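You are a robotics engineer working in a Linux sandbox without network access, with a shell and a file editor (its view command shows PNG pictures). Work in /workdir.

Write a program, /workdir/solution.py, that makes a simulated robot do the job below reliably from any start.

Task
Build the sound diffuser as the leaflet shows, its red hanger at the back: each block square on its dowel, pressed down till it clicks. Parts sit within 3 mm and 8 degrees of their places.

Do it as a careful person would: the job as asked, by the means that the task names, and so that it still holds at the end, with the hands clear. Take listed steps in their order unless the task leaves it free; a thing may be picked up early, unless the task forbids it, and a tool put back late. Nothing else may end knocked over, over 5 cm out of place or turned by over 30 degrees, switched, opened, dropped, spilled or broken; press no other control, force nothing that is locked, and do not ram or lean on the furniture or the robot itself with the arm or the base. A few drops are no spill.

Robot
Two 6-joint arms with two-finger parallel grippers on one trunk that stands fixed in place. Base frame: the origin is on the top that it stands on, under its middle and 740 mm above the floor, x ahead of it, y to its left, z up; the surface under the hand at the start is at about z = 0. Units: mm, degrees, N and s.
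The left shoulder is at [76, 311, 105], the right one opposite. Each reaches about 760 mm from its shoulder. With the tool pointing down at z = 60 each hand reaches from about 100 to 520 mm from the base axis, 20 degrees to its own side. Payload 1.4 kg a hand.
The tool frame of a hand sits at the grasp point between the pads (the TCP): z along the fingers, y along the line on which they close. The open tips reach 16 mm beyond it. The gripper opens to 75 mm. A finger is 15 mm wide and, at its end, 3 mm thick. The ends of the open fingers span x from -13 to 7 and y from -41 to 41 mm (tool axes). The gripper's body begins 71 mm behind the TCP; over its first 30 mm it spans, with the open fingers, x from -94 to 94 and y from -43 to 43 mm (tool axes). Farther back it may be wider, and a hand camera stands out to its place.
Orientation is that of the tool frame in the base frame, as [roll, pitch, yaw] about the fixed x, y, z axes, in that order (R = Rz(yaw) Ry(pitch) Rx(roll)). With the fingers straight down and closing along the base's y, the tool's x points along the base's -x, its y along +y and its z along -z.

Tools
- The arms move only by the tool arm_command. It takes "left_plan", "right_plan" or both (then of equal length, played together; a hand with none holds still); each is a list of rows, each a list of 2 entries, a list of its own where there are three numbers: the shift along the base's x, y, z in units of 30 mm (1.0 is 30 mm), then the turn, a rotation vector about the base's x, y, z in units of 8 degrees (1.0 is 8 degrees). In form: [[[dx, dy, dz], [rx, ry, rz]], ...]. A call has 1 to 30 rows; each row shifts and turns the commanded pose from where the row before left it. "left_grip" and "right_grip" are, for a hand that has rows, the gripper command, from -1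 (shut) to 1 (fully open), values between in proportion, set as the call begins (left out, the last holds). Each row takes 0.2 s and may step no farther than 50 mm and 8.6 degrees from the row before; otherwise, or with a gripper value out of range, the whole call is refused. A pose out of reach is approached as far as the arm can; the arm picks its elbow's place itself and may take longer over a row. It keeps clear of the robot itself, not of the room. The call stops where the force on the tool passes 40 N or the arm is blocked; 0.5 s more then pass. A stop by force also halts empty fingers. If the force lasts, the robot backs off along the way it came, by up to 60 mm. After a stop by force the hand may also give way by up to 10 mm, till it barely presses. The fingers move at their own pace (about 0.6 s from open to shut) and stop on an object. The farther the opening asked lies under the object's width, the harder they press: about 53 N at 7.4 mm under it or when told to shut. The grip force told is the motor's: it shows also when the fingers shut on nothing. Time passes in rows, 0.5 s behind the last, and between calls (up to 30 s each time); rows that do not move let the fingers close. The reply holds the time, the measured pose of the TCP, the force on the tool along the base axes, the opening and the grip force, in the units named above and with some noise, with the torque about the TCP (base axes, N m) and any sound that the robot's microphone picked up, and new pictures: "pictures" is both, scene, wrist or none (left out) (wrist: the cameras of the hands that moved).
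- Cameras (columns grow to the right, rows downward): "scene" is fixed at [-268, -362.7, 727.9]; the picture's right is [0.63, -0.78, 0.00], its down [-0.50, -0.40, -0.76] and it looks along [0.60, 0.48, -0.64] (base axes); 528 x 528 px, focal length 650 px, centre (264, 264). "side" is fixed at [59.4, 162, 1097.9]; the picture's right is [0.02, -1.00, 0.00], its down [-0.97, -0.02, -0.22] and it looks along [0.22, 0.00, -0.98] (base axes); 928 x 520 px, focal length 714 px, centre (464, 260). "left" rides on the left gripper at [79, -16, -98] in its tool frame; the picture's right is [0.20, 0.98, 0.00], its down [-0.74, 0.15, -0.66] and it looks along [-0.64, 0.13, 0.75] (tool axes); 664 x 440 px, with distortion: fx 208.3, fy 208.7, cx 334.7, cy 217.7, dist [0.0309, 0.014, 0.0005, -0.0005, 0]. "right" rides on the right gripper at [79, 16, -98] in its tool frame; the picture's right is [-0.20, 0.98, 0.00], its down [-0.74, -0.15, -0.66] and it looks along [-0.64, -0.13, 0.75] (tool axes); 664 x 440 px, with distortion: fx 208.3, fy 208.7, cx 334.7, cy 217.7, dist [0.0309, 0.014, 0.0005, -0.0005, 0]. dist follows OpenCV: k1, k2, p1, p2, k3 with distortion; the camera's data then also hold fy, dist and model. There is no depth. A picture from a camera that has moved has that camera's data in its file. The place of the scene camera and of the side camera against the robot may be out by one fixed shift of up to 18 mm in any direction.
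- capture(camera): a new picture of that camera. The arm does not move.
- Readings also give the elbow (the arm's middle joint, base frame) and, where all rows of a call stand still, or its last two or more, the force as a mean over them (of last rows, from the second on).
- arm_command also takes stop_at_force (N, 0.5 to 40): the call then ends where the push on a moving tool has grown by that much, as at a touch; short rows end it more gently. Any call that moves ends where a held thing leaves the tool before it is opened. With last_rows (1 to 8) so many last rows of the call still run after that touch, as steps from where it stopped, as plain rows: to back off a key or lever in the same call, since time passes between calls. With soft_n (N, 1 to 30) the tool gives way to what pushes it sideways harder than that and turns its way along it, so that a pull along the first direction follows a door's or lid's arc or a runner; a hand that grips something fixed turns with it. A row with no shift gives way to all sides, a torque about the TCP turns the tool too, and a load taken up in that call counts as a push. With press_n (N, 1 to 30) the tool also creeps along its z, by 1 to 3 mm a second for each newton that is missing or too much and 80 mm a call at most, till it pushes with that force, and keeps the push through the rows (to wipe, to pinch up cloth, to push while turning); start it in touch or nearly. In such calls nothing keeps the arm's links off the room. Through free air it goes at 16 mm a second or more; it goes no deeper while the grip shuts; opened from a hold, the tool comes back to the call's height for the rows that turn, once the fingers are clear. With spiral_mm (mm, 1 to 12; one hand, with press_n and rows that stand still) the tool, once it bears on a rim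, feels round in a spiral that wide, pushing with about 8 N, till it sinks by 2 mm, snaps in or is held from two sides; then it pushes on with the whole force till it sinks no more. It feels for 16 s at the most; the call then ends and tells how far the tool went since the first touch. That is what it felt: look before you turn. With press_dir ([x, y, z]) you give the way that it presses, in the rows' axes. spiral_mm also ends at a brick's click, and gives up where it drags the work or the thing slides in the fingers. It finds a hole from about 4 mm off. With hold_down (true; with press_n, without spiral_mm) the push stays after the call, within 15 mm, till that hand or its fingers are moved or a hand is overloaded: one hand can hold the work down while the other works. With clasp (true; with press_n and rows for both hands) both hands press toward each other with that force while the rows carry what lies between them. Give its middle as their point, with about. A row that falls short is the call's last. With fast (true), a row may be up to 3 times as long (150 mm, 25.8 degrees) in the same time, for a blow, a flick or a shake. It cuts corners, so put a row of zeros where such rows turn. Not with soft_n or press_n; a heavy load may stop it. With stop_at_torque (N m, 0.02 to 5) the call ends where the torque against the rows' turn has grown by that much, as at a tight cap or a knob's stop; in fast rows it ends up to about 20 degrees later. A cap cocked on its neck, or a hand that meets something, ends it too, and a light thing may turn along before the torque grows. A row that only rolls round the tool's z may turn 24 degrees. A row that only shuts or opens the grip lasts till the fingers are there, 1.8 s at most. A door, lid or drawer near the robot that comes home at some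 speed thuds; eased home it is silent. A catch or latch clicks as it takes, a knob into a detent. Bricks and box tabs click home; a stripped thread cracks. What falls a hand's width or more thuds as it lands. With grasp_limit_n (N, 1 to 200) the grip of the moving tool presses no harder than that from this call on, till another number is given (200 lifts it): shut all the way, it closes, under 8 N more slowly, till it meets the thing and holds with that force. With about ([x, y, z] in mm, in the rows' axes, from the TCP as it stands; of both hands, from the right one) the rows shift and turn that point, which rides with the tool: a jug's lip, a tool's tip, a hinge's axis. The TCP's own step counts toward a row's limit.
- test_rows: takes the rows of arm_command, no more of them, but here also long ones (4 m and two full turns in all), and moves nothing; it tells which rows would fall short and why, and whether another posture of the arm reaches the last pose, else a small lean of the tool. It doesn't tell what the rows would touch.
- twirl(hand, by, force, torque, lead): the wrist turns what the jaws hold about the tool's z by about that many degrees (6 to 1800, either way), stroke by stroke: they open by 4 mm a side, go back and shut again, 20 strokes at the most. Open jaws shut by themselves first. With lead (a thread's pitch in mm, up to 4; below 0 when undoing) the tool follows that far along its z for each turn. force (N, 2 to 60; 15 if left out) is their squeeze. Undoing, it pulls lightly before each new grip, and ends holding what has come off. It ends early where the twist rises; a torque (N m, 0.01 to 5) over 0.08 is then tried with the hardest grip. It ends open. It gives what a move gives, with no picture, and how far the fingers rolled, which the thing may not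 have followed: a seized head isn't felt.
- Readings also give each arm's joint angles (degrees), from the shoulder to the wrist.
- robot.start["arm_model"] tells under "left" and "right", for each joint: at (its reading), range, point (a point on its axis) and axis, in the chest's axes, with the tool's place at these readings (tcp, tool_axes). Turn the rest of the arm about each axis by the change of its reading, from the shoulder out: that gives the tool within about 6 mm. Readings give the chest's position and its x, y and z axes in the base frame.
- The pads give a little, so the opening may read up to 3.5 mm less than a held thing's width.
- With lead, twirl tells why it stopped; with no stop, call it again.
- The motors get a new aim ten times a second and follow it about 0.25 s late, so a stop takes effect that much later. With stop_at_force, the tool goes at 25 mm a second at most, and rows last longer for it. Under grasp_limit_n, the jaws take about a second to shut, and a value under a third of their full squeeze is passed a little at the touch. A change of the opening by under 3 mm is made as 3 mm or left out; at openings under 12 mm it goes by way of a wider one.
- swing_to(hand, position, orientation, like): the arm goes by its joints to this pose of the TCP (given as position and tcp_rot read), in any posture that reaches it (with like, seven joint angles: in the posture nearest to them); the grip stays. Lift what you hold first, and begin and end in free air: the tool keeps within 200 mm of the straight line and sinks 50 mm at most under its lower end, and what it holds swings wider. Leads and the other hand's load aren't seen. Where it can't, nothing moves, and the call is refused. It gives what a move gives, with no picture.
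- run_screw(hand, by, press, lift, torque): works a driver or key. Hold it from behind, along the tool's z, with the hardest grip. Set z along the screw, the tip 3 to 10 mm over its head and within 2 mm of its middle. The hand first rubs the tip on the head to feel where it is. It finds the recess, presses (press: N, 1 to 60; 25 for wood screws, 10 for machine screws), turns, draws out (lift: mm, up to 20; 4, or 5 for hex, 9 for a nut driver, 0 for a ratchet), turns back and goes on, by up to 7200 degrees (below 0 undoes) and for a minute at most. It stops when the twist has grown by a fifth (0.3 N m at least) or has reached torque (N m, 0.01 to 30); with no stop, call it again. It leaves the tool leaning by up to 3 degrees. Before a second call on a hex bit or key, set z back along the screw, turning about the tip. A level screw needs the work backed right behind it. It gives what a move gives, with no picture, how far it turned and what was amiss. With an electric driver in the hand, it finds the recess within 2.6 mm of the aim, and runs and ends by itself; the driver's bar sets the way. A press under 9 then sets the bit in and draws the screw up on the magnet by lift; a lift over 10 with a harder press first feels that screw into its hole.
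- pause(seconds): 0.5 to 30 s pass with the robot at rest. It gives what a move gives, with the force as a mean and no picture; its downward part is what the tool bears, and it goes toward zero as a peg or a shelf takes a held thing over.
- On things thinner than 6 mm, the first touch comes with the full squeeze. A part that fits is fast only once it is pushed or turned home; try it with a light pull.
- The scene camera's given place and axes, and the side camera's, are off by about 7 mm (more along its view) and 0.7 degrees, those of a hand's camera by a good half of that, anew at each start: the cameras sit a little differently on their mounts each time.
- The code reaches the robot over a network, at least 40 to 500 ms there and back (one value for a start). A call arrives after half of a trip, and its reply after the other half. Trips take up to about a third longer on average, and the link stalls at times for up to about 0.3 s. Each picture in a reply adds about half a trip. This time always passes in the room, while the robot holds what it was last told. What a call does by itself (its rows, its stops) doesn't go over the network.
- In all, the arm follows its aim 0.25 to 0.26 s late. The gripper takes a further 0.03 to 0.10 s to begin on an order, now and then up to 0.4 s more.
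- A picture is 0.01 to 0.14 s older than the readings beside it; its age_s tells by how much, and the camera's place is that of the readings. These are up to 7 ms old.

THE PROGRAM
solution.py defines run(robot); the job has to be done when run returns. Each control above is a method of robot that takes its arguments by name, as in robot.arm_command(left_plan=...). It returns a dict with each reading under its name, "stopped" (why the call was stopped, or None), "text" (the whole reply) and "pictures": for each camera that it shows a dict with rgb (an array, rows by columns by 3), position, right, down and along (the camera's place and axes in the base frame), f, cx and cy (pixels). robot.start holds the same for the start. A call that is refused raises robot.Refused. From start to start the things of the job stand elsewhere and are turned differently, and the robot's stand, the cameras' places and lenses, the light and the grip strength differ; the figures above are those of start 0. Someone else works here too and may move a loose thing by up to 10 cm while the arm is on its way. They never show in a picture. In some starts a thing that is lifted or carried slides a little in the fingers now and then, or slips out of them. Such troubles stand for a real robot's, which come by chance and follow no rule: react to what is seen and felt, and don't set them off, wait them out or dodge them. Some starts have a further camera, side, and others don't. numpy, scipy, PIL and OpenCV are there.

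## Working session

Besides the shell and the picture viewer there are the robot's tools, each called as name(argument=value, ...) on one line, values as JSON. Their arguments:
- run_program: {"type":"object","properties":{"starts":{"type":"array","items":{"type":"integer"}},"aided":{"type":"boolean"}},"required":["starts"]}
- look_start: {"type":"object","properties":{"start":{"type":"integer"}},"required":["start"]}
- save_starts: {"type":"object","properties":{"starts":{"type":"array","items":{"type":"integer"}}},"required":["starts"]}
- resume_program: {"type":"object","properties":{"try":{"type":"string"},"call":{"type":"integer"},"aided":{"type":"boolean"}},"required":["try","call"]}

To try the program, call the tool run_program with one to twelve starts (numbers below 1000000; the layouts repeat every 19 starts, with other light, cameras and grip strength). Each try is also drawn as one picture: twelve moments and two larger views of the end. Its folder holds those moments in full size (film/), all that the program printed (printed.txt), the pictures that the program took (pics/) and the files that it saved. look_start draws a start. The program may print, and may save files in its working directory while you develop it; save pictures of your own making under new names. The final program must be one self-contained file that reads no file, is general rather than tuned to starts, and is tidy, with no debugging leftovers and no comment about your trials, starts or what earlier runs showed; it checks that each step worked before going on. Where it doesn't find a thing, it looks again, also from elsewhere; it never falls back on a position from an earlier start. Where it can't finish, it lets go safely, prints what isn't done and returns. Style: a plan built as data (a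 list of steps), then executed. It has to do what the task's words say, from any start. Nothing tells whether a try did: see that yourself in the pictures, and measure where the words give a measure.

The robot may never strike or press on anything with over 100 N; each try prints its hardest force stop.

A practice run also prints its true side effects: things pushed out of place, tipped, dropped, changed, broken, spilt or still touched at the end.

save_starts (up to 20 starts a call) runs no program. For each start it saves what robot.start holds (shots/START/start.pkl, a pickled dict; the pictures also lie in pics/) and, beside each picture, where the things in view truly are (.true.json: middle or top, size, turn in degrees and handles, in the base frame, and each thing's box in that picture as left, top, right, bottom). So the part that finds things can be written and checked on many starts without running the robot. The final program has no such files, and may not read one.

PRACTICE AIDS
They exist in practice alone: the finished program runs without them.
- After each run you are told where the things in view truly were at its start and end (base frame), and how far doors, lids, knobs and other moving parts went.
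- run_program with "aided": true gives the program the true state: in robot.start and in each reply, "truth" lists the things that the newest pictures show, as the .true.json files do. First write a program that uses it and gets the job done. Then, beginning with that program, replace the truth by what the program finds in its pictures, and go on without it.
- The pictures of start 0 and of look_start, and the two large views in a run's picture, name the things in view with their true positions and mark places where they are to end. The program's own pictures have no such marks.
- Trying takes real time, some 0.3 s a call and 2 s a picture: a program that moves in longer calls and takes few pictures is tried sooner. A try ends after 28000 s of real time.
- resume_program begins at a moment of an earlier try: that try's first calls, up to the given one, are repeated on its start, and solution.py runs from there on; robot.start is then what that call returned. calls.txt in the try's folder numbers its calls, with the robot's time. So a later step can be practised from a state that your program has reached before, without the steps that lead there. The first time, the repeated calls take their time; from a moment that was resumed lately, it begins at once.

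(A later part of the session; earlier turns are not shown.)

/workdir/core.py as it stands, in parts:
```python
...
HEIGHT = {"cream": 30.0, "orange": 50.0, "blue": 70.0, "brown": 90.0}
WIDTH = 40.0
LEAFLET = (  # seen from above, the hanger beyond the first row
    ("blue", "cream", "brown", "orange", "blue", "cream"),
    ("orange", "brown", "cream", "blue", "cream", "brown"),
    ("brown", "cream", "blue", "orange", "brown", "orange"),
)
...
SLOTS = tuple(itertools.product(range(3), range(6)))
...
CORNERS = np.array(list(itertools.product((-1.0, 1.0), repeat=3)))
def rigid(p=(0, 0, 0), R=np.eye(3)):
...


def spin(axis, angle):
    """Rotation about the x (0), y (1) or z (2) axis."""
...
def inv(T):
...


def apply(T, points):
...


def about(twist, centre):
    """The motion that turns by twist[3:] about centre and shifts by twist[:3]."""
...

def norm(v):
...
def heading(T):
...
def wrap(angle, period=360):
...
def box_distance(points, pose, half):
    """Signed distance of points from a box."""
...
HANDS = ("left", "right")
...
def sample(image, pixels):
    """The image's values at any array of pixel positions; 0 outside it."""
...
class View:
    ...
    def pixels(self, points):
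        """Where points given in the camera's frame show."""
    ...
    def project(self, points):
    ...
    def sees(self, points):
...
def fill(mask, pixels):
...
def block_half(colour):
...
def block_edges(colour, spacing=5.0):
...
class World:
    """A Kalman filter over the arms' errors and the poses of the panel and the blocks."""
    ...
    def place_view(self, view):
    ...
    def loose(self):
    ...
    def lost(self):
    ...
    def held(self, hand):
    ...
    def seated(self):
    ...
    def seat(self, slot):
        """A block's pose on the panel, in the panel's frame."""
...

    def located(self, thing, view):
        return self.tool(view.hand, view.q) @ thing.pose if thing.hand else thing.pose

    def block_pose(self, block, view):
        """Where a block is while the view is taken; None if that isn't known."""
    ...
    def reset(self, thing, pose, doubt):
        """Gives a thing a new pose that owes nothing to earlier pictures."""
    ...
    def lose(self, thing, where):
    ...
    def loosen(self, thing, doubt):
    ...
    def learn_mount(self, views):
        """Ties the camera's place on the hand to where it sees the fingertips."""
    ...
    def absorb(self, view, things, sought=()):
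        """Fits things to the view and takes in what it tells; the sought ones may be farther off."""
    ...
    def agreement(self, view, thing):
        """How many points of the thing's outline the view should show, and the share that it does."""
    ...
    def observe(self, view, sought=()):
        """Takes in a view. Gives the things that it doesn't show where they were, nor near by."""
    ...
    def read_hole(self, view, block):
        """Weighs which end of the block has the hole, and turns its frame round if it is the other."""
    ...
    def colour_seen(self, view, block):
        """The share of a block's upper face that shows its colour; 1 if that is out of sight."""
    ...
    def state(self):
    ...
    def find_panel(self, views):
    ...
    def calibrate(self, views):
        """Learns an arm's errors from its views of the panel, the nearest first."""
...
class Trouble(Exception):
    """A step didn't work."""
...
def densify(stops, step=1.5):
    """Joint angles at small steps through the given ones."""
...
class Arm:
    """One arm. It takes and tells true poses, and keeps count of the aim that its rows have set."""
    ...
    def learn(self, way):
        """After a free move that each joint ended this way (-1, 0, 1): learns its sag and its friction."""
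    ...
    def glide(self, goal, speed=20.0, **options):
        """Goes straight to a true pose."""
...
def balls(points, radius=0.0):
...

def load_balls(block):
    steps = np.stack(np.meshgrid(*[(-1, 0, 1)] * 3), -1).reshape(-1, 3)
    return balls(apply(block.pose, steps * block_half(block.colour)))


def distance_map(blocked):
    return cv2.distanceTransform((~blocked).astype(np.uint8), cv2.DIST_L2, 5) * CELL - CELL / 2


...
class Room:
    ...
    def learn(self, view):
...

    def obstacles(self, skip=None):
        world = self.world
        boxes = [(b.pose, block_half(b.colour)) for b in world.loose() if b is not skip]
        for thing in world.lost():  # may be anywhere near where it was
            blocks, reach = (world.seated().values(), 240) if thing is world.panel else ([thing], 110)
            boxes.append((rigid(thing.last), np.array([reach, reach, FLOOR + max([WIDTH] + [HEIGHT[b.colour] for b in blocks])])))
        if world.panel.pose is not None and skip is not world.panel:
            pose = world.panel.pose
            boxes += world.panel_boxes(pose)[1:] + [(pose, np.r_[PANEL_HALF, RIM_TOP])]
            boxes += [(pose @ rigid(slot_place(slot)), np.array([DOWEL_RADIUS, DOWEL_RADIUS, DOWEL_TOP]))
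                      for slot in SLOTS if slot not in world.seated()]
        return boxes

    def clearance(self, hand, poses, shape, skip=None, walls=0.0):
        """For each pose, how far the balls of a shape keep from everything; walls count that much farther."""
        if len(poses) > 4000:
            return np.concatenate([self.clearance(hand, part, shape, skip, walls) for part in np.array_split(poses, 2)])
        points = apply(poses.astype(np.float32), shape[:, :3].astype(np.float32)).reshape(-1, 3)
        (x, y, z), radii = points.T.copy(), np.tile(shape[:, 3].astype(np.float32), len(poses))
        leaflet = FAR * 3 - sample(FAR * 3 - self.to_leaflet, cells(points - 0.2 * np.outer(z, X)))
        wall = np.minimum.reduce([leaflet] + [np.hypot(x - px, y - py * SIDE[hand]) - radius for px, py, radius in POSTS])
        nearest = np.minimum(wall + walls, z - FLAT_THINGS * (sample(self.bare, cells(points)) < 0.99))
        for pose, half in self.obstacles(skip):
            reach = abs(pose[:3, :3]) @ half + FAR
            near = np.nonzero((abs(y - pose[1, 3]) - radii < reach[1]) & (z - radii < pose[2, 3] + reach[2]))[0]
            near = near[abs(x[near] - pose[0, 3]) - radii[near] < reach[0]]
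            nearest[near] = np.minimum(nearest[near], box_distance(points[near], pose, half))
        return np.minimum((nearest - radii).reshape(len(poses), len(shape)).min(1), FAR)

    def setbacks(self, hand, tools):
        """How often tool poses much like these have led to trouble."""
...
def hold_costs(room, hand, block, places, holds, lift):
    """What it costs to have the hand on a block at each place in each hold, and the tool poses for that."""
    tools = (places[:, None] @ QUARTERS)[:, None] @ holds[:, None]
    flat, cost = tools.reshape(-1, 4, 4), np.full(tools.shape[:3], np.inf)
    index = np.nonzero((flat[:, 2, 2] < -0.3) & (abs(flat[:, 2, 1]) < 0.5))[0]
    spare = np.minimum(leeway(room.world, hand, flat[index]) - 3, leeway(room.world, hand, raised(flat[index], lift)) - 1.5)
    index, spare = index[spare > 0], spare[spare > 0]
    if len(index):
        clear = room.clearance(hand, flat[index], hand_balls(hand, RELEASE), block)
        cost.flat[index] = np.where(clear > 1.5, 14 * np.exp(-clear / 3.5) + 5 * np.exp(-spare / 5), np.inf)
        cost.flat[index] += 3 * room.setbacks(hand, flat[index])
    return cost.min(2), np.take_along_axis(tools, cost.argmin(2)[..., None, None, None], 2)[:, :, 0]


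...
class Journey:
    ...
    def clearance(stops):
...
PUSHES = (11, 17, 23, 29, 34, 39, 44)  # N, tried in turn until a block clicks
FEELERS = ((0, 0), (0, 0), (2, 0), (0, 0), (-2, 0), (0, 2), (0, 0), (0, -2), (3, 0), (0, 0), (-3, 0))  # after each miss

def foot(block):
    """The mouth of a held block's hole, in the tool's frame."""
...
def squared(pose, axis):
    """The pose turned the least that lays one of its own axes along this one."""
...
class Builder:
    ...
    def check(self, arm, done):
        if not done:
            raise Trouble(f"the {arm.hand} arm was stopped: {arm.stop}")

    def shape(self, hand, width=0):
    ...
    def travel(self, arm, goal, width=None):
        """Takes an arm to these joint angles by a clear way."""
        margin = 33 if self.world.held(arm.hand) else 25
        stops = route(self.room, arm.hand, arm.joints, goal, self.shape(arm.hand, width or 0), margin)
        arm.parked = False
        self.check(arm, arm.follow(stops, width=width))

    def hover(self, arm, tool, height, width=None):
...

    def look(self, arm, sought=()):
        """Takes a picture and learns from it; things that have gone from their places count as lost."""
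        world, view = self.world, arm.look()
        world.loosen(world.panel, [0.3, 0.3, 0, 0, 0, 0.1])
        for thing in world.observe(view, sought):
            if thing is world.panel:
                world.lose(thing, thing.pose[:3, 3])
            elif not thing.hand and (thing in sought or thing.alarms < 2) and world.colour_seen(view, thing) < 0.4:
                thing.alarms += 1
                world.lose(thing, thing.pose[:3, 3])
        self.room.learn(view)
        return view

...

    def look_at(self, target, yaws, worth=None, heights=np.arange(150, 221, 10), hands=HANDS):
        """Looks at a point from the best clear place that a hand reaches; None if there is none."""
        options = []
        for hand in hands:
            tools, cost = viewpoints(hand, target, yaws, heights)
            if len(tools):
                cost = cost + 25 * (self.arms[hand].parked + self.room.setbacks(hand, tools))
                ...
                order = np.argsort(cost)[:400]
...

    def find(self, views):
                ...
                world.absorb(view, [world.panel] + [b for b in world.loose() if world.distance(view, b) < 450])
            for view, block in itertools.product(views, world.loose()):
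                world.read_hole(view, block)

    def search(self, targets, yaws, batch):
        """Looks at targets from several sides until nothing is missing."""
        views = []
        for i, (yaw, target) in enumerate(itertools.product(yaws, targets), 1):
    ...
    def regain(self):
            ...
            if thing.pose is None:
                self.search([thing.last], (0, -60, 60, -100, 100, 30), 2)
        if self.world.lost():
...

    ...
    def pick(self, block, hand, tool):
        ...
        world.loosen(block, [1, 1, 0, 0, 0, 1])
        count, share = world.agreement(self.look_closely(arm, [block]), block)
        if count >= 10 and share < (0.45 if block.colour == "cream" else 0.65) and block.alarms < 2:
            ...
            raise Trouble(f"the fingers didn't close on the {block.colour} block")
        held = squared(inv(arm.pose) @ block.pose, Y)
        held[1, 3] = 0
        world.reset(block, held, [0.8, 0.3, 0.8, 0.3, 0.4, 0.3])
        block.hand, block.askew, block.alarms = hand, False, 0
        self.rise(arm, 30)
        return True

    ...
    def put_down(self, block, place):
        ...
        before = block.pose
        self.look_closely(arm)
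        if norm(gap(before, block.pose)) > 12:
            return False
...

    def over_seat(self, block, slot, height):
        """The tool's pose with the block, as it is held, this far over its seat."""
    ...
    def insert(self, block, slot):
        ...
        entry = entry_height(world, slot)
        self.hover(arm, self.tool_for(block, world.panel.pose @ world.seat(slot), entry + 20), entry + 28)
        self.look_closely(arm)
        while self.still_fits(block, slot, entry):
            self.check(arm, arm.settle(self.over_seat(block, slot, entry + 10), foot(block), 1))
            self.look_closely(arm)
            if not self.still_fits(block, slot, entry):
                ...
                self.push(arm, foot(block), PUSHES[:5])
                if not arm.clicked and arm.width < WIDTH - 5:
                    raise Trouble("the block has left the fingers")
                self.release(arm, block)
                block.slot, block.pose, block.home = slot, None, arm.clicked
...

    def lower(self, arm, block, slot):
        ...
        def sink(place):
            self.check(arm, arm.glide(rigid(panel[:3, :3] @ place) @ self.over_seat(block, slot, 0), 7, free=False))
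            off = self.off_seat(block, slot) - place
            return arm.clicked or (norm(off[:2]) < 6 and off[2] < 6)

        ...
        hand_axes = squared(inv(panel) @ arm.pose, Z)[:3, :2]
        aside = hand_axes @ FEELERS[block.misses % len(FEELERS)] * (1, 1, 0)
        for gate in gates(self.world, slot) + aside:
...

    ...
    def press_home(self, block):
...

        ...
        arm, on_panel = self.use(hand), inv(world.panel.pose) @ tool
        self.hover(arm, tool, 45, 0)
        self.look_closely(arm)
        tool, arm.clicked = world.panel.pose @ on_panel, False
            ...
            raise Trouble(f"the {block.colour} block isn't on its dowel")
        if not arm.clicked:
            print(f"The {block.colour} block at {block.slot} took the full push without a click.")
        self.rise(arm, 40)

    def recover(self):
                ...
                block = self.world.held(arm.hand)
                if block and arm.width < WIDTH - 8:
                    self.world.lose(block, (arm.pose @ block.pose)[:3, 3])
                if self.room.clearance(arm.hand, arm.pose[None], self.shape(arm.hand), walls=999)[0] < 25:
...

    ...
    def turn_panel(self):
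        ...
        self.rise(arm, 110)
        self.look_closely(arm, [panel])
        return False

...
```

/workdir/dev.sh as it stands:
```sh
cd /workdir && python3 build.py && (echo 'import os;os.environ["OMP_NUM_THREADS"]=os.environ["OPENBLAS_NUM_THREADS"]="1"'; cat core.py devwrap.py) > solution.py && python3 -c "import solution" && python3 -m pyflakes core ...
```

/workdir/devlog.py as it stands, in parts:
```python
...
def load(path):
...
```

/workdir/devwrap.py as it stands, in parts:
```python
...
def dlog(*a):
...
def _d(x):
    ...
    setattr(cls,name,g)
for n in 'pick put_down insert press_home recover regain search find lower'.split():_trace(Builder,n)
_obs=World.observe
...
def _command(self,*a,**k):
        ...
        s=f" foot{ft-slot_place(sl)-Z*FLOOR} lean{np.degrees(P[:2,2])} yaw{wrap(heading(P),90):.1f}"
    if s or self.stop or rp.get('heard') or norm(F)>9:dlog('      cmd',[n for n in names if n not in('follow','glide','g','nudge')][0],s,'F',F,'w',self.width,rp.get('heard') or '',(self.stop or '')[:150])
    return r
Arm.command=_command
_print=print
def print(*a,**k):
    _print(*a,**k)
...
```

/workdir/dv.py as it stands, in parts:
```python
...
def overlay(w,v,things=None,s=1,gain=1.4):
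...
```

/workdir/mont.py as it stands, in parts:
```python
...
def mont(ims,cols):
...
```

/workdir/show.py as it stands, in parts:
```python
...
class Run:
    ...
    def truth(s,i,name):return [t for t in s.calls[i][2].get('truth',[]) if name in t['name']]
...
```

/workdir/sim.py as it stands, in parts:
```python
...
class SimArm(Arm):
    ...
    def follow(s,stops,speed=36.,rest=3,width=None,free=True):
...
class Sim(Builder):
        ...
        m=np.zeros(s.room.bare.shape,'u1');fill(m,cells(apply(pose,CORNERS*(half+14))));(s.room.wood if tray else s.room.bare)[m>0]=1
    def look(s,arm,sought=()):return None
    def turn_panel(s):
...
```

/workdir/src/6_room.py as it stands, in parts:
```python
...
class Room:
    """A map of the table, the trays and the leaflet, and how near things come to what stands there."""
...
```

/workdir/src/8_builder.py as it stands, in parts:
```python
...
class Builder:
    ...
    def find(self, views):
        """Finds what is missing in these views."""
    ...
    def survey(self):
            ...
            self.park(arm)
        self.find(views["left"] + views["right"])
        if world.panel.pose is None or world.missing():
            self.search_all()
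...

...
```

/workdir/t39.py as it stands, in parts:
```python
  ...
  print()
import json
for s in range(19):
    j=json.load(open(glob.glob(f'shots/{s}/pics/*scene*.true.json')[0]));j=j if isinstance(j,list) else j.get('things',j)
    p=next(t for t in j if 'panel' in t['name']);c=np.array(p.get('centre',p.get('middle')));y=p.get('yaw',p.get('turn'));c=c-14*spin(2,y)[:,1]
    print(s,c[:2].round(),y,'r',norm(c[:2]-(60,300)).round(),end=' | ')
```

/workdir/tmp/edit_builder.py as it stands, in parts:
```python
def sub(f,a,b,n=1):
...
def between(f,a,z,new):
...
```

```bash
cd /workdir; cat > src/4_blocks.py <<'E'


# ------------------------------------------------------------------------------ finding the blocks

TRAY_TOP = 6.0


class Search:
    """Rates poses of a block by how well its outline fits what no known block accounts for."""

    def __init__(self, world, views, colour):
        self.views, self.colour, self.maps, self.rng = views, colour, {0: []}, world.rng
        for view in views:
            world.place_view(view)
            own = view.shows[colour]
            unknown, nearness = own.copy(), (1 - view.clear) / 40
            for block in world.blocks:
                pose = world.block_pose(block, view)
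                if pose is None:
                    continue
                corners = apply(inv(view.pose) @ pose, CORNERS * (block_half(block.colour) + 2))
                if corners[:, 2].min() > 10:
                    mask = np.zeros(own.shape, np.uint8)
                    fill(mask, view.pixels(corners))
                    nearness = np.maximum(nearness, mask / np.float32(norm(corners.mean(0)) + 20))
                    unknown *= 1 - mask * (block.colour == colour)
            ground = view.shows["table"] + view.shows["paper"] + view.shows["wood"] * (0.3 if colour == "cream" else 1)
            self.maps[0].append(np.dstack([unknown, own, ground, 1 - 40 * nearness]))

    def blurred(self, depth):
        if depth not in self.maps:
            self.maps[depth] = [cv2.GaussianBlur(maps, (0, 0), depth * 0.3) for maps in self.maps[0]]
        return self.maps[depth]

    def rate(self, poses, depth):
        edges = block_edges(self.colour, 4 * depth + 2).astype(np.float32)
        first, second = edges[:, 3:6], edges[:, 6:9]
        total, seen = np.zeros(len(poses)), np.zeros(len(poses))
        for view, maps in zip(self.views, self.blurred(depth)):
            distance = norm(poses[:, :3, 3] - view.pose[:3, 3])
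            weight = np.exp(-(distance / 430) ** 4)
            eye = apply(inv(poses), view.pose[None, :3, 3])[:, 0]
            outline = (eye @ first.T > (edges[:, :3] * first).sum(1)) != (eye @ second.T > (edges[:, :3] * second).sum(1))
            outline &= (weight > 0.05)[:, None]
            if not outline.any():
                continue
            to_camera = (inv(view.pose) @ poses).astype(np.float32)
            inner, outer = (sample(maps, view.pixels(apply(to_camera, edges[:, :3] + s * depth * (first + second))[outline]))
                            for s in (-1, 1))
            rows = np.nonzero(outline)[0]
            clear = (inner[:, 3] > 1 - 40 / distance[rows]) & (outer[:, 3] > 0.5)
            weight = weight * 2 / len(edges)
            total += weight * np.bincount(rows, clear * (inner[:, 0] * (1 - outer[:, 1]) - inner[:, 2]), len(poses))
            seen += weight * np.bincount(rows, clear, len(poses))
        return total / (seen + 0.15) - 0.15 * (self.colour == "cream") * (abs(poses[:, 2, 2]) < 0.7)

    def places(self, room, level, least):
        """Points at this level over the table where the views agree on the colour, the leaflet's drawings aside."""
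        points = room.grid + Z * level
        allowed = (room.to_leaflet > 8) & (room.to_edge > 6)
        for view_points in [points[allowed]]:
            shown = sum(sample(maps, view.project(view_points)) * view.sees(view_points)[:, None]
                        * np.exp(-(norm(view_points - view.pose[:3, 3])[:, None] / 430) ** 4)
                        for view, maps in zip(self.views, self.blurred(5.0)))
        share = np.zeros(allowed.shape, np.float32)
        share[allowed] = shown[:, 0] / (shown[:, 0] + shown[:, 2] + 0.1 + 0.3 * (shown[:, 3] - shown[:, :3:2].sum(1)).clip(0))
        return points[cv2.blur(share, (5, 5)) > least]

    def ranked(self, poses):
        return poses[np.argsort(-self.rate(poses, 5.0))] if len(poses) else poses

    def resting(self, room):
        """Standing and lying poses, the likeliest first."""
        ways = ((HEIGHT[self.colour], spin(2, np.arange(0, 90, 15))), (WIDTH, spin(2, np.arange(0, 180, 12)) @ spin(1, 90)))
        return self.ranked(np.concatenate([rigid(self.places(room, (height + TRAY_TOP) / 2, 0.5)[::2, None], turns).reshape(-1, 4, 4)
                                           for height, turns in ways]))

    def tumbled(self, room, count=12000):
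        """Poses at any slant, on an edge or on top of other things, the likeliest first."""
        points = np.concatenate([self.places(room, level, 0.6) for level in range(20, 130, 8)])
        if not len(points):
            return np.zeros((0, 4, 4))
        return self.ranked(rigid(self.rng.choice(points, count), Rotation.random(count, self.rng).as_matrix()))

    def refine(self, pose, doubt):
        centre, mean, shape = pose[:3, 3], np.zeros(6), np.diag(np.square(doubt))
        for depth in (5.0, 4.0, 3.0, 3.0, 3.0):
            draws = self.rng.multivariate_normal(mean, shape, 160)
            best = draws[np.argsort(-self.rate(about(draws, centre) @ pose, depth))[:16]]
            mean, shape = best.mean(0), 0.3 * shape + 0.7 * np.cov(best.T)
        return about(mean, centre) @ pose

    def best(self, room, poses):
        """The score and the pose of the best of these poses; those that float or sink into things count less."""
        if not len(poses):
            return 0.0, None
        poses = np.array(poses)
        touch = room.clearance("left", poses, block_balls(self.colour), walls=60, lost=False)
        scores = self.rate(poses, 3.0) - 0.015 * np.maximum(abs(touch + 4) - 9, 0)
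        return scores.max(), poses[scores.argmax()]


def overlap(pose, colour, others):
    """Which of the other blocks' poses reach well into this block."""
    inside = np.array([[0, 0, z] for z in np.linspace(-1, 1, 5)]) * (block_half(colour)[2] - 15)
    return box_distance(apply(others, inside), pose, block_half(colour)).min(1) < 9


def support(views, pose, colour):
    """The height of what a block rests on, the table or a tray, and the doubt of it."""
    around = apply(pose, CORNERS * (block_half(colour) + 4)) * (1, 1, 0)
    table, wood = (sum(sample(v.shows[m], v.project(around)) * v.sees(around) * (norm(around - v.pose[:3, 3]) < 450)
                       for v in views) for m in ("table", "wood"))
    if (table > 2 * wood).all():
        return 0.0, 0.4
    if (wood > 2 * table).all():
        return TRAY_TOP, 0.7
    return TRAY_TOP / 2, 3.0


def rivals(pose, colour):
    """The pose, and for a block that is nearly a cube the other ways of resting that look much like it."""
    turns = rigid(R=[np.eye(3), spin(0, 90), spin(1, 90)])
    return pose @ turns[:3 if abs(HEIGHT[colour] - WIDTH) <= 10 else 1]


def detect_blocks(room, views):
    """Gives rough poses to missing blocks that the views show; returns those blocks."""
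    world, found = room.world, []
    for colour in HEIGHT:
        missing = [b for b in world.missing() if b.colour == colour]
        guesses = Search(world, views, colour).resting(room) if missing else ()
        for block in missing:
            search = Search(world, views, colour)
            score, pose = search.best(room, [search.refine(rival, [4, 4, 2, 0.01, 0.01, 8])
                                             for guess in search.ranked(guesses[:600])[:1] for rival in rivals(guess, colour)])
            slanted = (0.0, None)
            if block.last is not None or score < 0.3:
                _, rough = search.best(room, [search.refine(guess, [5, 5, 6, 14, 14, 14]) for guess in search.tumbled(room)[:8]])
                if rough is not None:
                    slanted = search.best(room, [search.refine(rival, [3, 3, 4, 6, 6, 6]) for rival in rivals(rough, colour)])
            if slanted[0] > max(score + 0.06, 0.4):
                pose, doubt = slanted[1], [4, 4, 4, 5, 5, 5]
            elif score > 0.3:
                level, unsure = support(views, pose, colour)
                pose[2, 3], doubt = abs(pose[2, :3]) @ block_half(colour) + level, [5, 5, unsure, unsure, unsure, 6]
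            else:
                break
            world.reset(block, pose @ rigid(R=spin(0, 180 * (pose[2, 2] < -0.5))), doubt)
            block.sure = 0.0
            found.append(block)
            guesses = guesses[~overlap(pose, colour, guesses)]
    return found
E
cat > tmp/e1.py <<'E'
exec(open('/workdir/tmp/edit_builder.py').read())
f='src/4_blocks.py'
between(f,'        points = room.grid + Z * level','        share = np.zeros','''        allowed = (room.to_leaflet > 8) & (room.to_edge > 6)
        points = room.grid[allowed] + Z * level
        shown = sum(sample(maps, view.project(points)) * view.sees(points)[:, None]
                    * np.exp(-(norm(points - view.pose[:3, 3])[:, None] / 430) ** 4)
                    for view, maps in zip(self.views, self.blurred(5.0)))
''')
sub(f,'return points[cv2.blur(share, (5, 5)) > least]','return points[cv2.blur(share, (5, 5))[allowed] > least]')
f='src/6_room.py'
between(f,'def load_balls(block):','def distance_map','''def block_balls(colour, pose=np.eye(4)):
    steps = np.stack(np.meshgrid(*[(-1, 0, 1)] * 3), -1).reshape(-1, 3)
    return balls(apply(pose, steps * block_half(colour)))


''')
sub(f,'def obstacles(self, skip=None):','def obstacles(self, skip=None, lost=True):')
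sub(f,'for thing in world.lost():  # may be','for thing in world.lost() if lost else ():  # may be')
sub(f,'shape, skip=None, walls=0.0):','shape, skip=None, walls=0.0, lost=True):')
sub(f,'self.clearance(hand, part, shape, skip, walls) for','self.clearance(hand, part, shape, skip, walls, lost) for')
sub(f,'in self.obstacles(skip):','in self.obstacles(skip, lost):')
f='src/8_builder.py'
sub(f,'load_balls(block)','block_balls(block.colour, block.pose)')
sub('src/7_plan.py','(abs(flat[:, 2, 1]) < 0.5)','(abs(flat[:, 2, 1]) < 0.75)')
sub('src/7_plan.py','cost.flat[index] += 3 * room.setbacks(hand, flat[index])','cost.flat[index] += 3 * room.setbacks(hand, flat[index]) + 4 * flat[index, 2, 1] ** 2')

sub(f,'''        if not done:
            raise Trouble(f"the {arm.hand} arm was stopped: {arm.stop}")
''','''        if self.dropped(arm):
            raise Trouble(f"a block has slipped out of the {arm.hand} hand")
        if not done:
            raise Trouble(f"the {arm.hand} arm was stopped: {arm.stop}")

    def dropped(self, arm):
        return self.world.held(arm.hand) and arm.width < WIDTH - 8
''')
sub(f,'''        """Takes an arm to these joint angles by a clear way."""''','''        """Takes an arm to these joint angles by a clear way; if it is stopped, it goes back the way it came."""''')
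sub(f,'''        arm.parked = False
        self.check(arm, arm.follow(stops, width=width))
''','''        way, arm.parked = densify(np.vstack([arm.joints, stops])), False
        done = arm.follow(stops, width=width)
        if not done and not self.dropped(arm):
            stop = arm.stop
            arm.follow(way[norm(way - arm.joints).argmin()::-1], 20)
            arm.stop = stop
        self.check(arm, done)
''')
between(f,'    def look(self, arm, sought=()):','    def look_at(','''    def look(self, arm, subject=None, sought=()):
        """Takes a picture and learns from it; things that have gone from their places count as lost."""
        world, view = self.world, arm.look()
        world.loosen(world.panel, [0.3, 0.3, 0, 0, 0, 0.1])
        for thing in world.observe(view, sought):
            if thing is world.panel:
                if thing is subject or world.agreement(view, thing)[1] < 0.2:
                    world.lose(thing, thing.pose[:3, 3])
            elif not thing.hand and (thing is subject or thing.alarms < 2) and world.colour_seen(view, thing) < 0.4:
                thing.alarms += 1
                world.lose(thing, thing.pose[:3, 3])
        self.room.learn(view)
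        return view

    def look_closely(self, arm, subject=None, sought=()):
        """A look on which the next move relies."""
        view = self.look(arm, subject, sought)
        if self.world.lost():
            raise Trouble("something isn't where it was")
        return view

''')
sub(f,'self.look_closely(arm, [block])','self.look_closely(arm, block, [block])')
sub(f,'''entry + 28)
        self.look_closely(arm)''','''entry + 28)
        self.look_closely(arm, world.panel)''')
sub(f,'''foot(block), 1))
            self.look_closely(arm)''','''foot(block), 1))
            self.look_closely(arm, world.panel)''')
sub(f,'''tool, 45, 0)
        self.look_closely(arm)''','''tool, 45, 0)
        self.look_closely(arm, world.panel)''')
sub(f,'''50, 66)
        self.look_closely(arm)''','''50, 66)
        self.look_closely(arm, panel)''')
sub(f,'self.look_closely(arm, [panel])','self.look_closely(arm, panel, [panel])')
sub(f,'''                if not arm.clicked and arm.width < WIDTH - 5:
                    raise Trouble("the block has left the fingers")
''','''                if not arm.clicked:
                    self.check(arm, True)
''')
sub(f,'''            self.check(arm, arm.glide(rigid(panel[:3, :3] @ place) @ self.over_seat(block, slot, 0), 7, free=False))
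''','''            done = arm.glide(rigid(panel[:3, :3] @ place) @ self.over_seat(block, slot, 0), 7, free=False)
            if not arm.clicked:
                self.check(arm, done)
''')
sub(f,'hand_axes @ FEELERS[block.misses % len(FEELERS)] * (1, 1, 0)','hand_axes @ (FOOT_SEEN_OFF + FEELERS[block.misses % len(FEELERS)]) * (1, 1, 0)')
sub(f,'FEELERS = (','FOOT_SEEN_OFF = np.array([-1.2, 0.0])  # the hand\'s camera sees a held block\'s foot this far off, in the tool\'s axes\nFEELERS = (')
sub(f,'''                if block and arm.width < WIDTH - 8:
''','''                if self.dropped(arm):
''')
sub(f,'''        block.hand, block.askew, block.alarms = hand, False, 0
''','''        block.hand, block.askew, block.alarms = hand, leaning, 0
''')
sub(f,'''        held = squared(inv(arm.pose) @ block.pose, Y)
''','''        held, leaning = squared(inv(arm.pose) @ block.pose, Y), abs(block.pose[2, :3]).max() < 0.99
''')
sub(f,'''            for view, block in itertools.product(views, world.loose()):
                world.read_hole(view, block)
''','''            for view, block in itertools.product(views, world.loose()):
                world.read_hole(view, block)
            for block, slot in itertools.product(world.loose(), SLOTS):
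                if world.on_dowel(block, slot):
                    block.slot, block.pose, block.home = slot, None, False
''')
sub(f,'self.search([thing.last], (0, -60, 60, -100, 100, 30), 2)','self.search([thing.last], (0, -70, 70, -35, 35, -105, 105, 15, -15), 3)')
sub('src/3_world.py','''    def located(self, thing, view):''','''    def on_dowel(self, block, slot):
        """Whether a block that seems loose has slid down the dowel of a free slot of its colour."""
        if block.slot is not None or slot in self.seated() or LEAFLET[slot[0]][slot[1]] != block.colour:
            return False
        pose = inv(self.panel.pose @ self.seat(slot)) @ block.pose
        return norm(pose[:3, 3]) < 7 and abs(pose[2, 2]) > 0.99 and abs(wrap(heading(pose), 90)) < 6

    def located(self, thing, view):''')
sub('sim.py','def look(s,arm,sought=()):','def look(s,arm,*a):')
E
python3 tmp/e1.py; bash dev.sh; cat > t45.py <<'E'
# re-detect lost blocks from logged views: DIR lo-hi...
from replay import *
import core
f=sys.argv[1];R=Run(f);ims=[]
for a in sys.argv[2:]:
    lo,hi=map(int,a.split('-'));R,w,room=state(f,hi)
    views=[R.view(j,w) for j in range(lo,hi+1) if R.calls[j][0]=='capture']
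    for b in w.missing():b.last=np.zeros(3)
    t=time.time();found=detect_blocks(room,views);print(a,len(views),'views',round(time.time()-t,1),'s')
    for b in found:
        p0=b.pose
        for v in views:w.absorb(v,[w.panel]+[x for x in w.loose() if w.distance(v,x)<450])
        T=min((t for j in range(lo,hi+1) for t in R.truth(j,b.colour)),key=lambda t:norm(b.pose[:3,3]-t['centre']),default={})
        print('  ',b.colour,p0[:3,3].round(),np.degrees(np.arcsin(p0[2,:3])).round(),'->',b.pose[:3,3].round(),np.degrees(np.arcsin(b.pose[2,:3])).round(),[round(w.agreement(v,b)[1],2) for v in views],'truth',T.get('centre'),T.get('tilt'))
        for v in views[:3]:
            u=v.project(b.pose[:3,3]).astype(int);im=overlay(w,v,s=3,gain=1.3);x,y=np.clip(u*3-150,0,(664*3-300,440*3-300));ims.append(im[y:y+300,x:x+300])
cv2.imwrite('tmp/a.png',mont(ims,6))
E
export OMP_NUM_THREADS=1; python3 t45.py runs/015_start0 40-44 190-194 304-310 359-363 372-376 384-388
```

```text
40-44 2 views 0.6 s
   cream [ 217. -304.   18.] [ 0.  0. 90.] -> [ 217. -305.   17.] [-0. -2. 88.] [0.86, 0.95] truth [302.0, -18.0, 21.0] 0
190-194 2 views 0.7 s
   orange [ 380. -148.   31.] [-0. -0. 90.] -> [ 379. -146.   31.] [ 0. -0. 90.] [0.97, 0.97] truth [384.0, -142.0, 31.0] 0
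304-310 2 views 0.6 s
   orange [ 146. -142.   18.] [-11.  72. -15.] -> [ 147. -141.   18.] [-13.  68. -17.] [0.92, 0.31] truth [148.0, -140.0, 20.0] 90
359-363 2 views 0.6 s
   orange [320. 341.  33.] [-20.  19.  62.] -> [319. 341.  35.] [-17.  19.  64.] [0.94, 0.98] truth [318.0, 342.0, 35.0] 27
372-376 2 views 0.9 s
   orange [319. 341.  36.] [-17. -16.  66.] -> [319. 340.  36.] [-18. -17.  65.] [0.98, 0.98] truth [318.0, 342.0, 35.0] 27
384-388 2 views 0.6 s
   orange [320. 341.  36.] [-18. -16.  65.] -> [320. 340.  36.] [-18. -18.  64.] [0.98, 0.96] truth [318.0, 342.0, 35.0] 27
```

View /workdir/tmp/a.png

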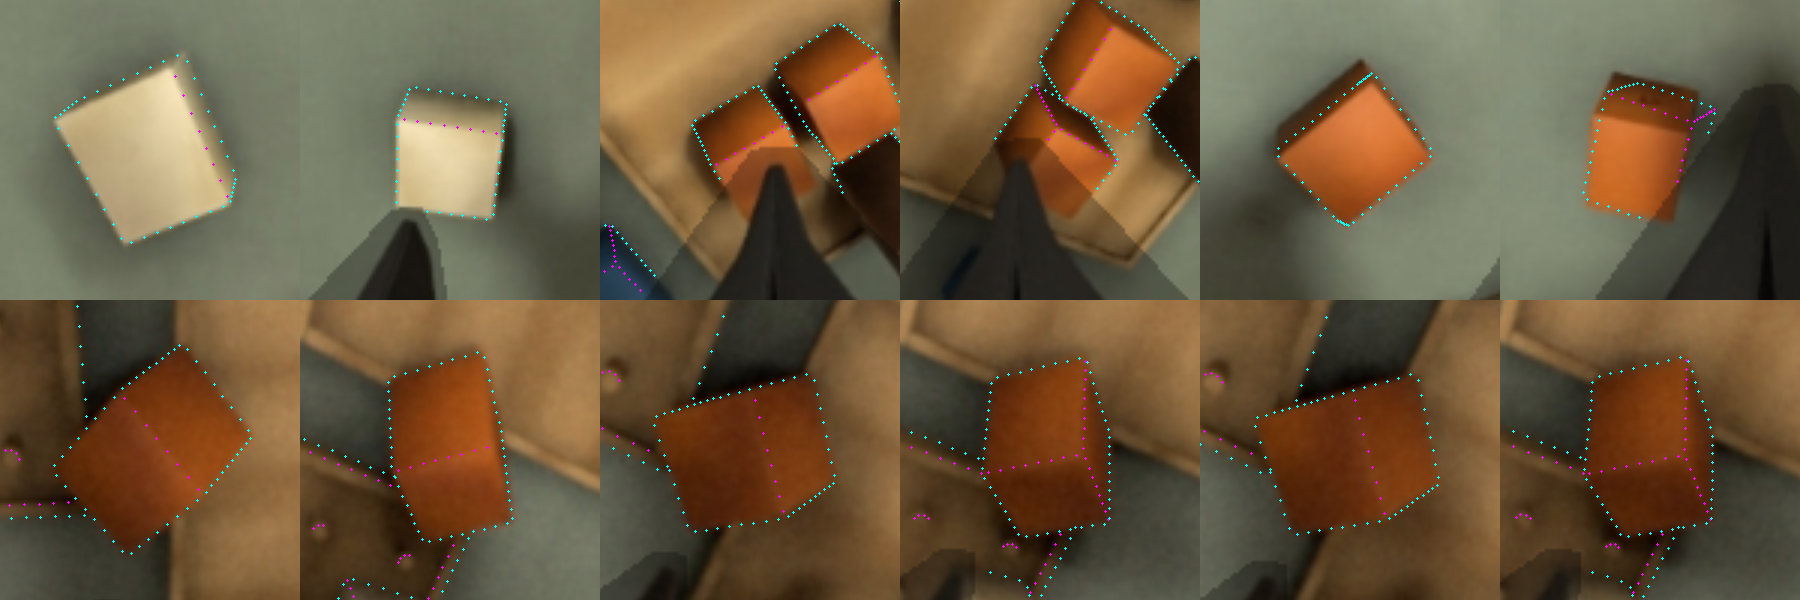

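```bash
cd /workdir; cat > tmp/e1.py <<'E'
exec(open('/workdir/tmp/edit_builder.py').read())
f='src/4_blocks.py'
between(f,'        """The score and the pose of the best of these poses;','def overlap(','''        """The score and the pose of the best of these poses; those that sink into things or lack support count less."""
        if not len(poses):
            return 0.0, None
        poses = np.array(poses)
        points = apply(poses, block_edges(self.colour)[:, :3])
        touch = np.min([box_distance(points, *box).min(1) for box in room.obstacles(lost=False)], 0)
        level, slant = points[..., 2].min(1), np.degrees(np.arccos(np.minimum(abs(poses[:, 2, :3]).max(1), 1)))
        loose = np.minimum(touch - 8, np.maximum(2 * slant - 20, level - 12))
        scores = self.rate(poses, 3.0) - 0.02 * (np.clip(loose, 0, 12) + np.maximum(-4 - np.minimum(touch, level), 0))
        return scores.max(), poses[scores.argmax()]


''')
sub(f,'''            world.place_view(view)
            own =''','''            own =''')
f='src/6_room.py'
sub(f,'shape, skip=None, walls=0.0, lost=True):','shape, skip=None, walls=0.0):')
sub(f,'self.clearance(hand, part, shape, skip, walls, lost) for','self.clearance(hand, part, shape, skip, walls) for')
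sub(f,'in self.obstacles(skip, lost):','in self.obstacles(skip):')
f='src/8_builder.py'
sub(f,'''        self.find(views["left"] + views["right"])
''','''        views = views["left"] + views["right"]
        for view in views:
            world.place_view(view)
        self.find(views)
''')
sub('t45.py','R.view(j,w) for j','R.view(j,R.world(max(j,min(R.states)))) for j')
s=open('devwrap.py').read()
s=s.replace("_print=print\n",'''import json
_opt=json.load(open('/workdir/tmp/dev.json'));_rng=np.random.default_rng(_opt.get('seed',0))
_cmd2=Arm.command
def _command2(self,aims=(),rest=2,width=None):
    fr=sys._getframe(2);b=self.world.held(self.hand)
    if b and fr.f_code.co_name=='travel' and len(aims)>6 and _rng.random()<_opt.get('drop',0):
        k=int(_rng.uniform(_opt.get('from',.2),1)*(len(aims)-2));dlog('  !! TEST DROP',_d(b))
        _cmd2(self,aims[:k],0) if k else None;_cmd2(self,aims[k:k+3],1,60);_cmd2(self,(),4,0);self.stop='left the tool';return False
    return _cmd2(self,aims,rest,width)
Arm.command=_command2
_print=print
''').replace("not in('follow','glide','g','nudge')","not in('follow','glide','g','nudge','_command2')")
s=s.replace("for n in 'pick put_down","for n in 'turn_panel pick put_down")
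open('devwrap.py','w').write(s)
E
echo '{}' > tmp/dev.json; python3 tmp/e1.py; bash dev.sh; export OMP_NUM_THREADS=1; python3 t45.py runs/015_start0 304-310 359-363; cat > t46.py <<'E'
# initial detection from logged surveys vs truth
from replay import *
for f in sys.argv[1:]:
    R=Run(f);caps=[j for j,c in enumerate(R.calls) if c[0]=='capture'][:16]
    B=Builder.__new__(Builder);w=B.world=World();B.room=Room(w);V={h:[] for h in HANDS};t=time.time()
    for j in caps:v=R.view(j,w);V[v.hand].append(v)
    for h in HANDS:
        w.learn_mount(V[h])
        if w.panel.pose is not None or w.find_panel(V[h]):
            w.calibrate(V[h])
            for v in V[h]:w.place_view(v);B.room.learn(v)
    V=V['left']+V['right']
    for v in V:w.place_view(v)
    B.find(V);out=[]
    T=[t_ for j in caps for t_ in R.truth(j,'block')]
    for b in w.loose():
        k=min((x for x in T if b.colour in x['name']),key=lambda x:norm(b.pose[:3,3]-x['centre']));tilt=np.degrees(np.arccos(abs(b.pose[2,2])))
        if norm(b.pose[:3,3]-k['centre'])>22 or abs(tilt-k['tilt'])>6:out.append((b.colour,b.pose[:3,3].round(),round(tilt),k['centre'],k['tilt']))
    print(f,len(w.loose()),round(time.time()-t),out,flush=True)
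E
python3 t46.py runs/015_start{0,1,2,3} runs/008_start{14,16} > tmp/o1.txt 2>&1 & python3 t46.py runs/015_start{7,18} runs/013_start4 runs/008_start{1,4,7} > tmp/o2.txt 2>&1; wait; cat tmp/o1.txt tmp/o2.txt
```

```text
304-310 2 views 0.6 s
   orange [ 143. -140.   23.] [-90.  -0.   0.] -> [ 149. -137.   21.] [-88.  -2.  -1.] [0.54, 0.38] truth [148.0, -140.0, 20.0] 90
359-363 2 views 0.8 s
   orange [320. 341.  34.] [19. 17. 64.] -> [319. 341.  35.] [19. 17. 64.] [0.94, 0.98] truth [318.0, 342.0, 35.0] 27
runs/015_start0 18 22 [('cream', array([ 274., -253.,   15.]), 0, [302.0, -18.0, 21.0], 0), ('cream', array([ 315., -113.,   21.]), 1, [302.0, -18.0, 21.0], 0), ('cream', array([294., 390.,  21.]), 0, [291.0, 465.0, 21.0], 0)]
runs/015_start1 18 19 [('cream', array([ 233., -132.,   21.]), 0, [241.0, 19.0, 21.0], 0), ('cream', array([234., -57.,  21.]), 0, [241.0, 19.0, 21.0], 0), ('cream', array([237., 441.,  21.]), 0, [243.0, 500.0, 21.0], 0)]
runs/015_start2 18 18 [('cream', array([ 253., -265.,   15.]), 0, [291.0, -31.0, 21.0], 0), ('cream', array([275., 395.,  21.]), 0, [288.0, 478.0, 21.0], 0), ('cream', array([ 294., -130.,   21.]), 0, [291.0, -31.0, 21.0], 0), ('brown', array([392., 633.,  21.]), 90, [414.0, 624.0, 20.0], 90)]
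runs/015_start3 18 16 [('cream', array([ 264., -264.,   15.]), 0, [275.0, 4.0, 21.0], 0), ('cream', array([266., -71.,  21.]), 0, [275.0, 4.0, 21.0], 0), ('cream', array([290., 391.,  21.]), 0, [304.0, 460.0, 21.0], 0)]
Traceback (most recent call last):
  File "/workdir/t46.py", line 4, in <module>
    R=Run(f);caps=[j for j,c in enumerate(R.calls) if c[0]=='capture'][:16]
  File "/workdir/show.py", line 4, in __init__
    A=load(f+'/log.pkl');s.calls=[x for x in A if x[0]!='note'];s.states={x[1]['n']:x[1]['state'] for x in A if x[0]=='note'}
                                                                          ~~~~^^^^^
KeyError: 'n'
runs/015_start7 18 19 [('cream', array([ 297., -173.,   21.]), 1, [291.0, -31.0, 21.0], 0), ('cream', array([285., 399.,  21.]), 0, [291.0, 465.0, 21.0], 0), ('cream', array([295., -99.,  21.]), 1, [291.0, -31.0, 21.0], 0)]
runs/015_start18 18 19 [('cream', array([ 301., -177.,   21.]), 1, [309.0, -37.0, 21.0], 0), ('cream', array([309., -94.,  21.]), 1, [309.0, -37.0, 21.0], 0), ('cream', array([297., 395.,  21.]), 0, [291.0, 465.0, 21.0], 0)]
runs/013_start4 18 17 [('cream', array([ 295., -191.,   21.]), 0, [306.0, -119.0, 21.0], 0), ('cream', array([ 293., -266.,   21.]), 0, [306.0, -119.0, 21.0], 0), ('cream', array([269., 299.,  21.]), 0, [291.0, 365.0, 21.0], 0)]
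Traceback (most recent call last):
  File "/workdir/t46.py", line 4, in <module>
    R=Run(f);caps=[j for j,c in enumerate(R.calls) if c[0]=='capture'][:16]
  File "/workdir/show.py", line 4, in __init__
    A=load(f+'/log.pkl');s.calls=[x for x in A if x[0]!='note'];s.states={x[1]['n']:x[1]['state'] for x in A if x[0]=='note'}
                                                                          ~~~~^^^^^
KeyError: 'n'
```

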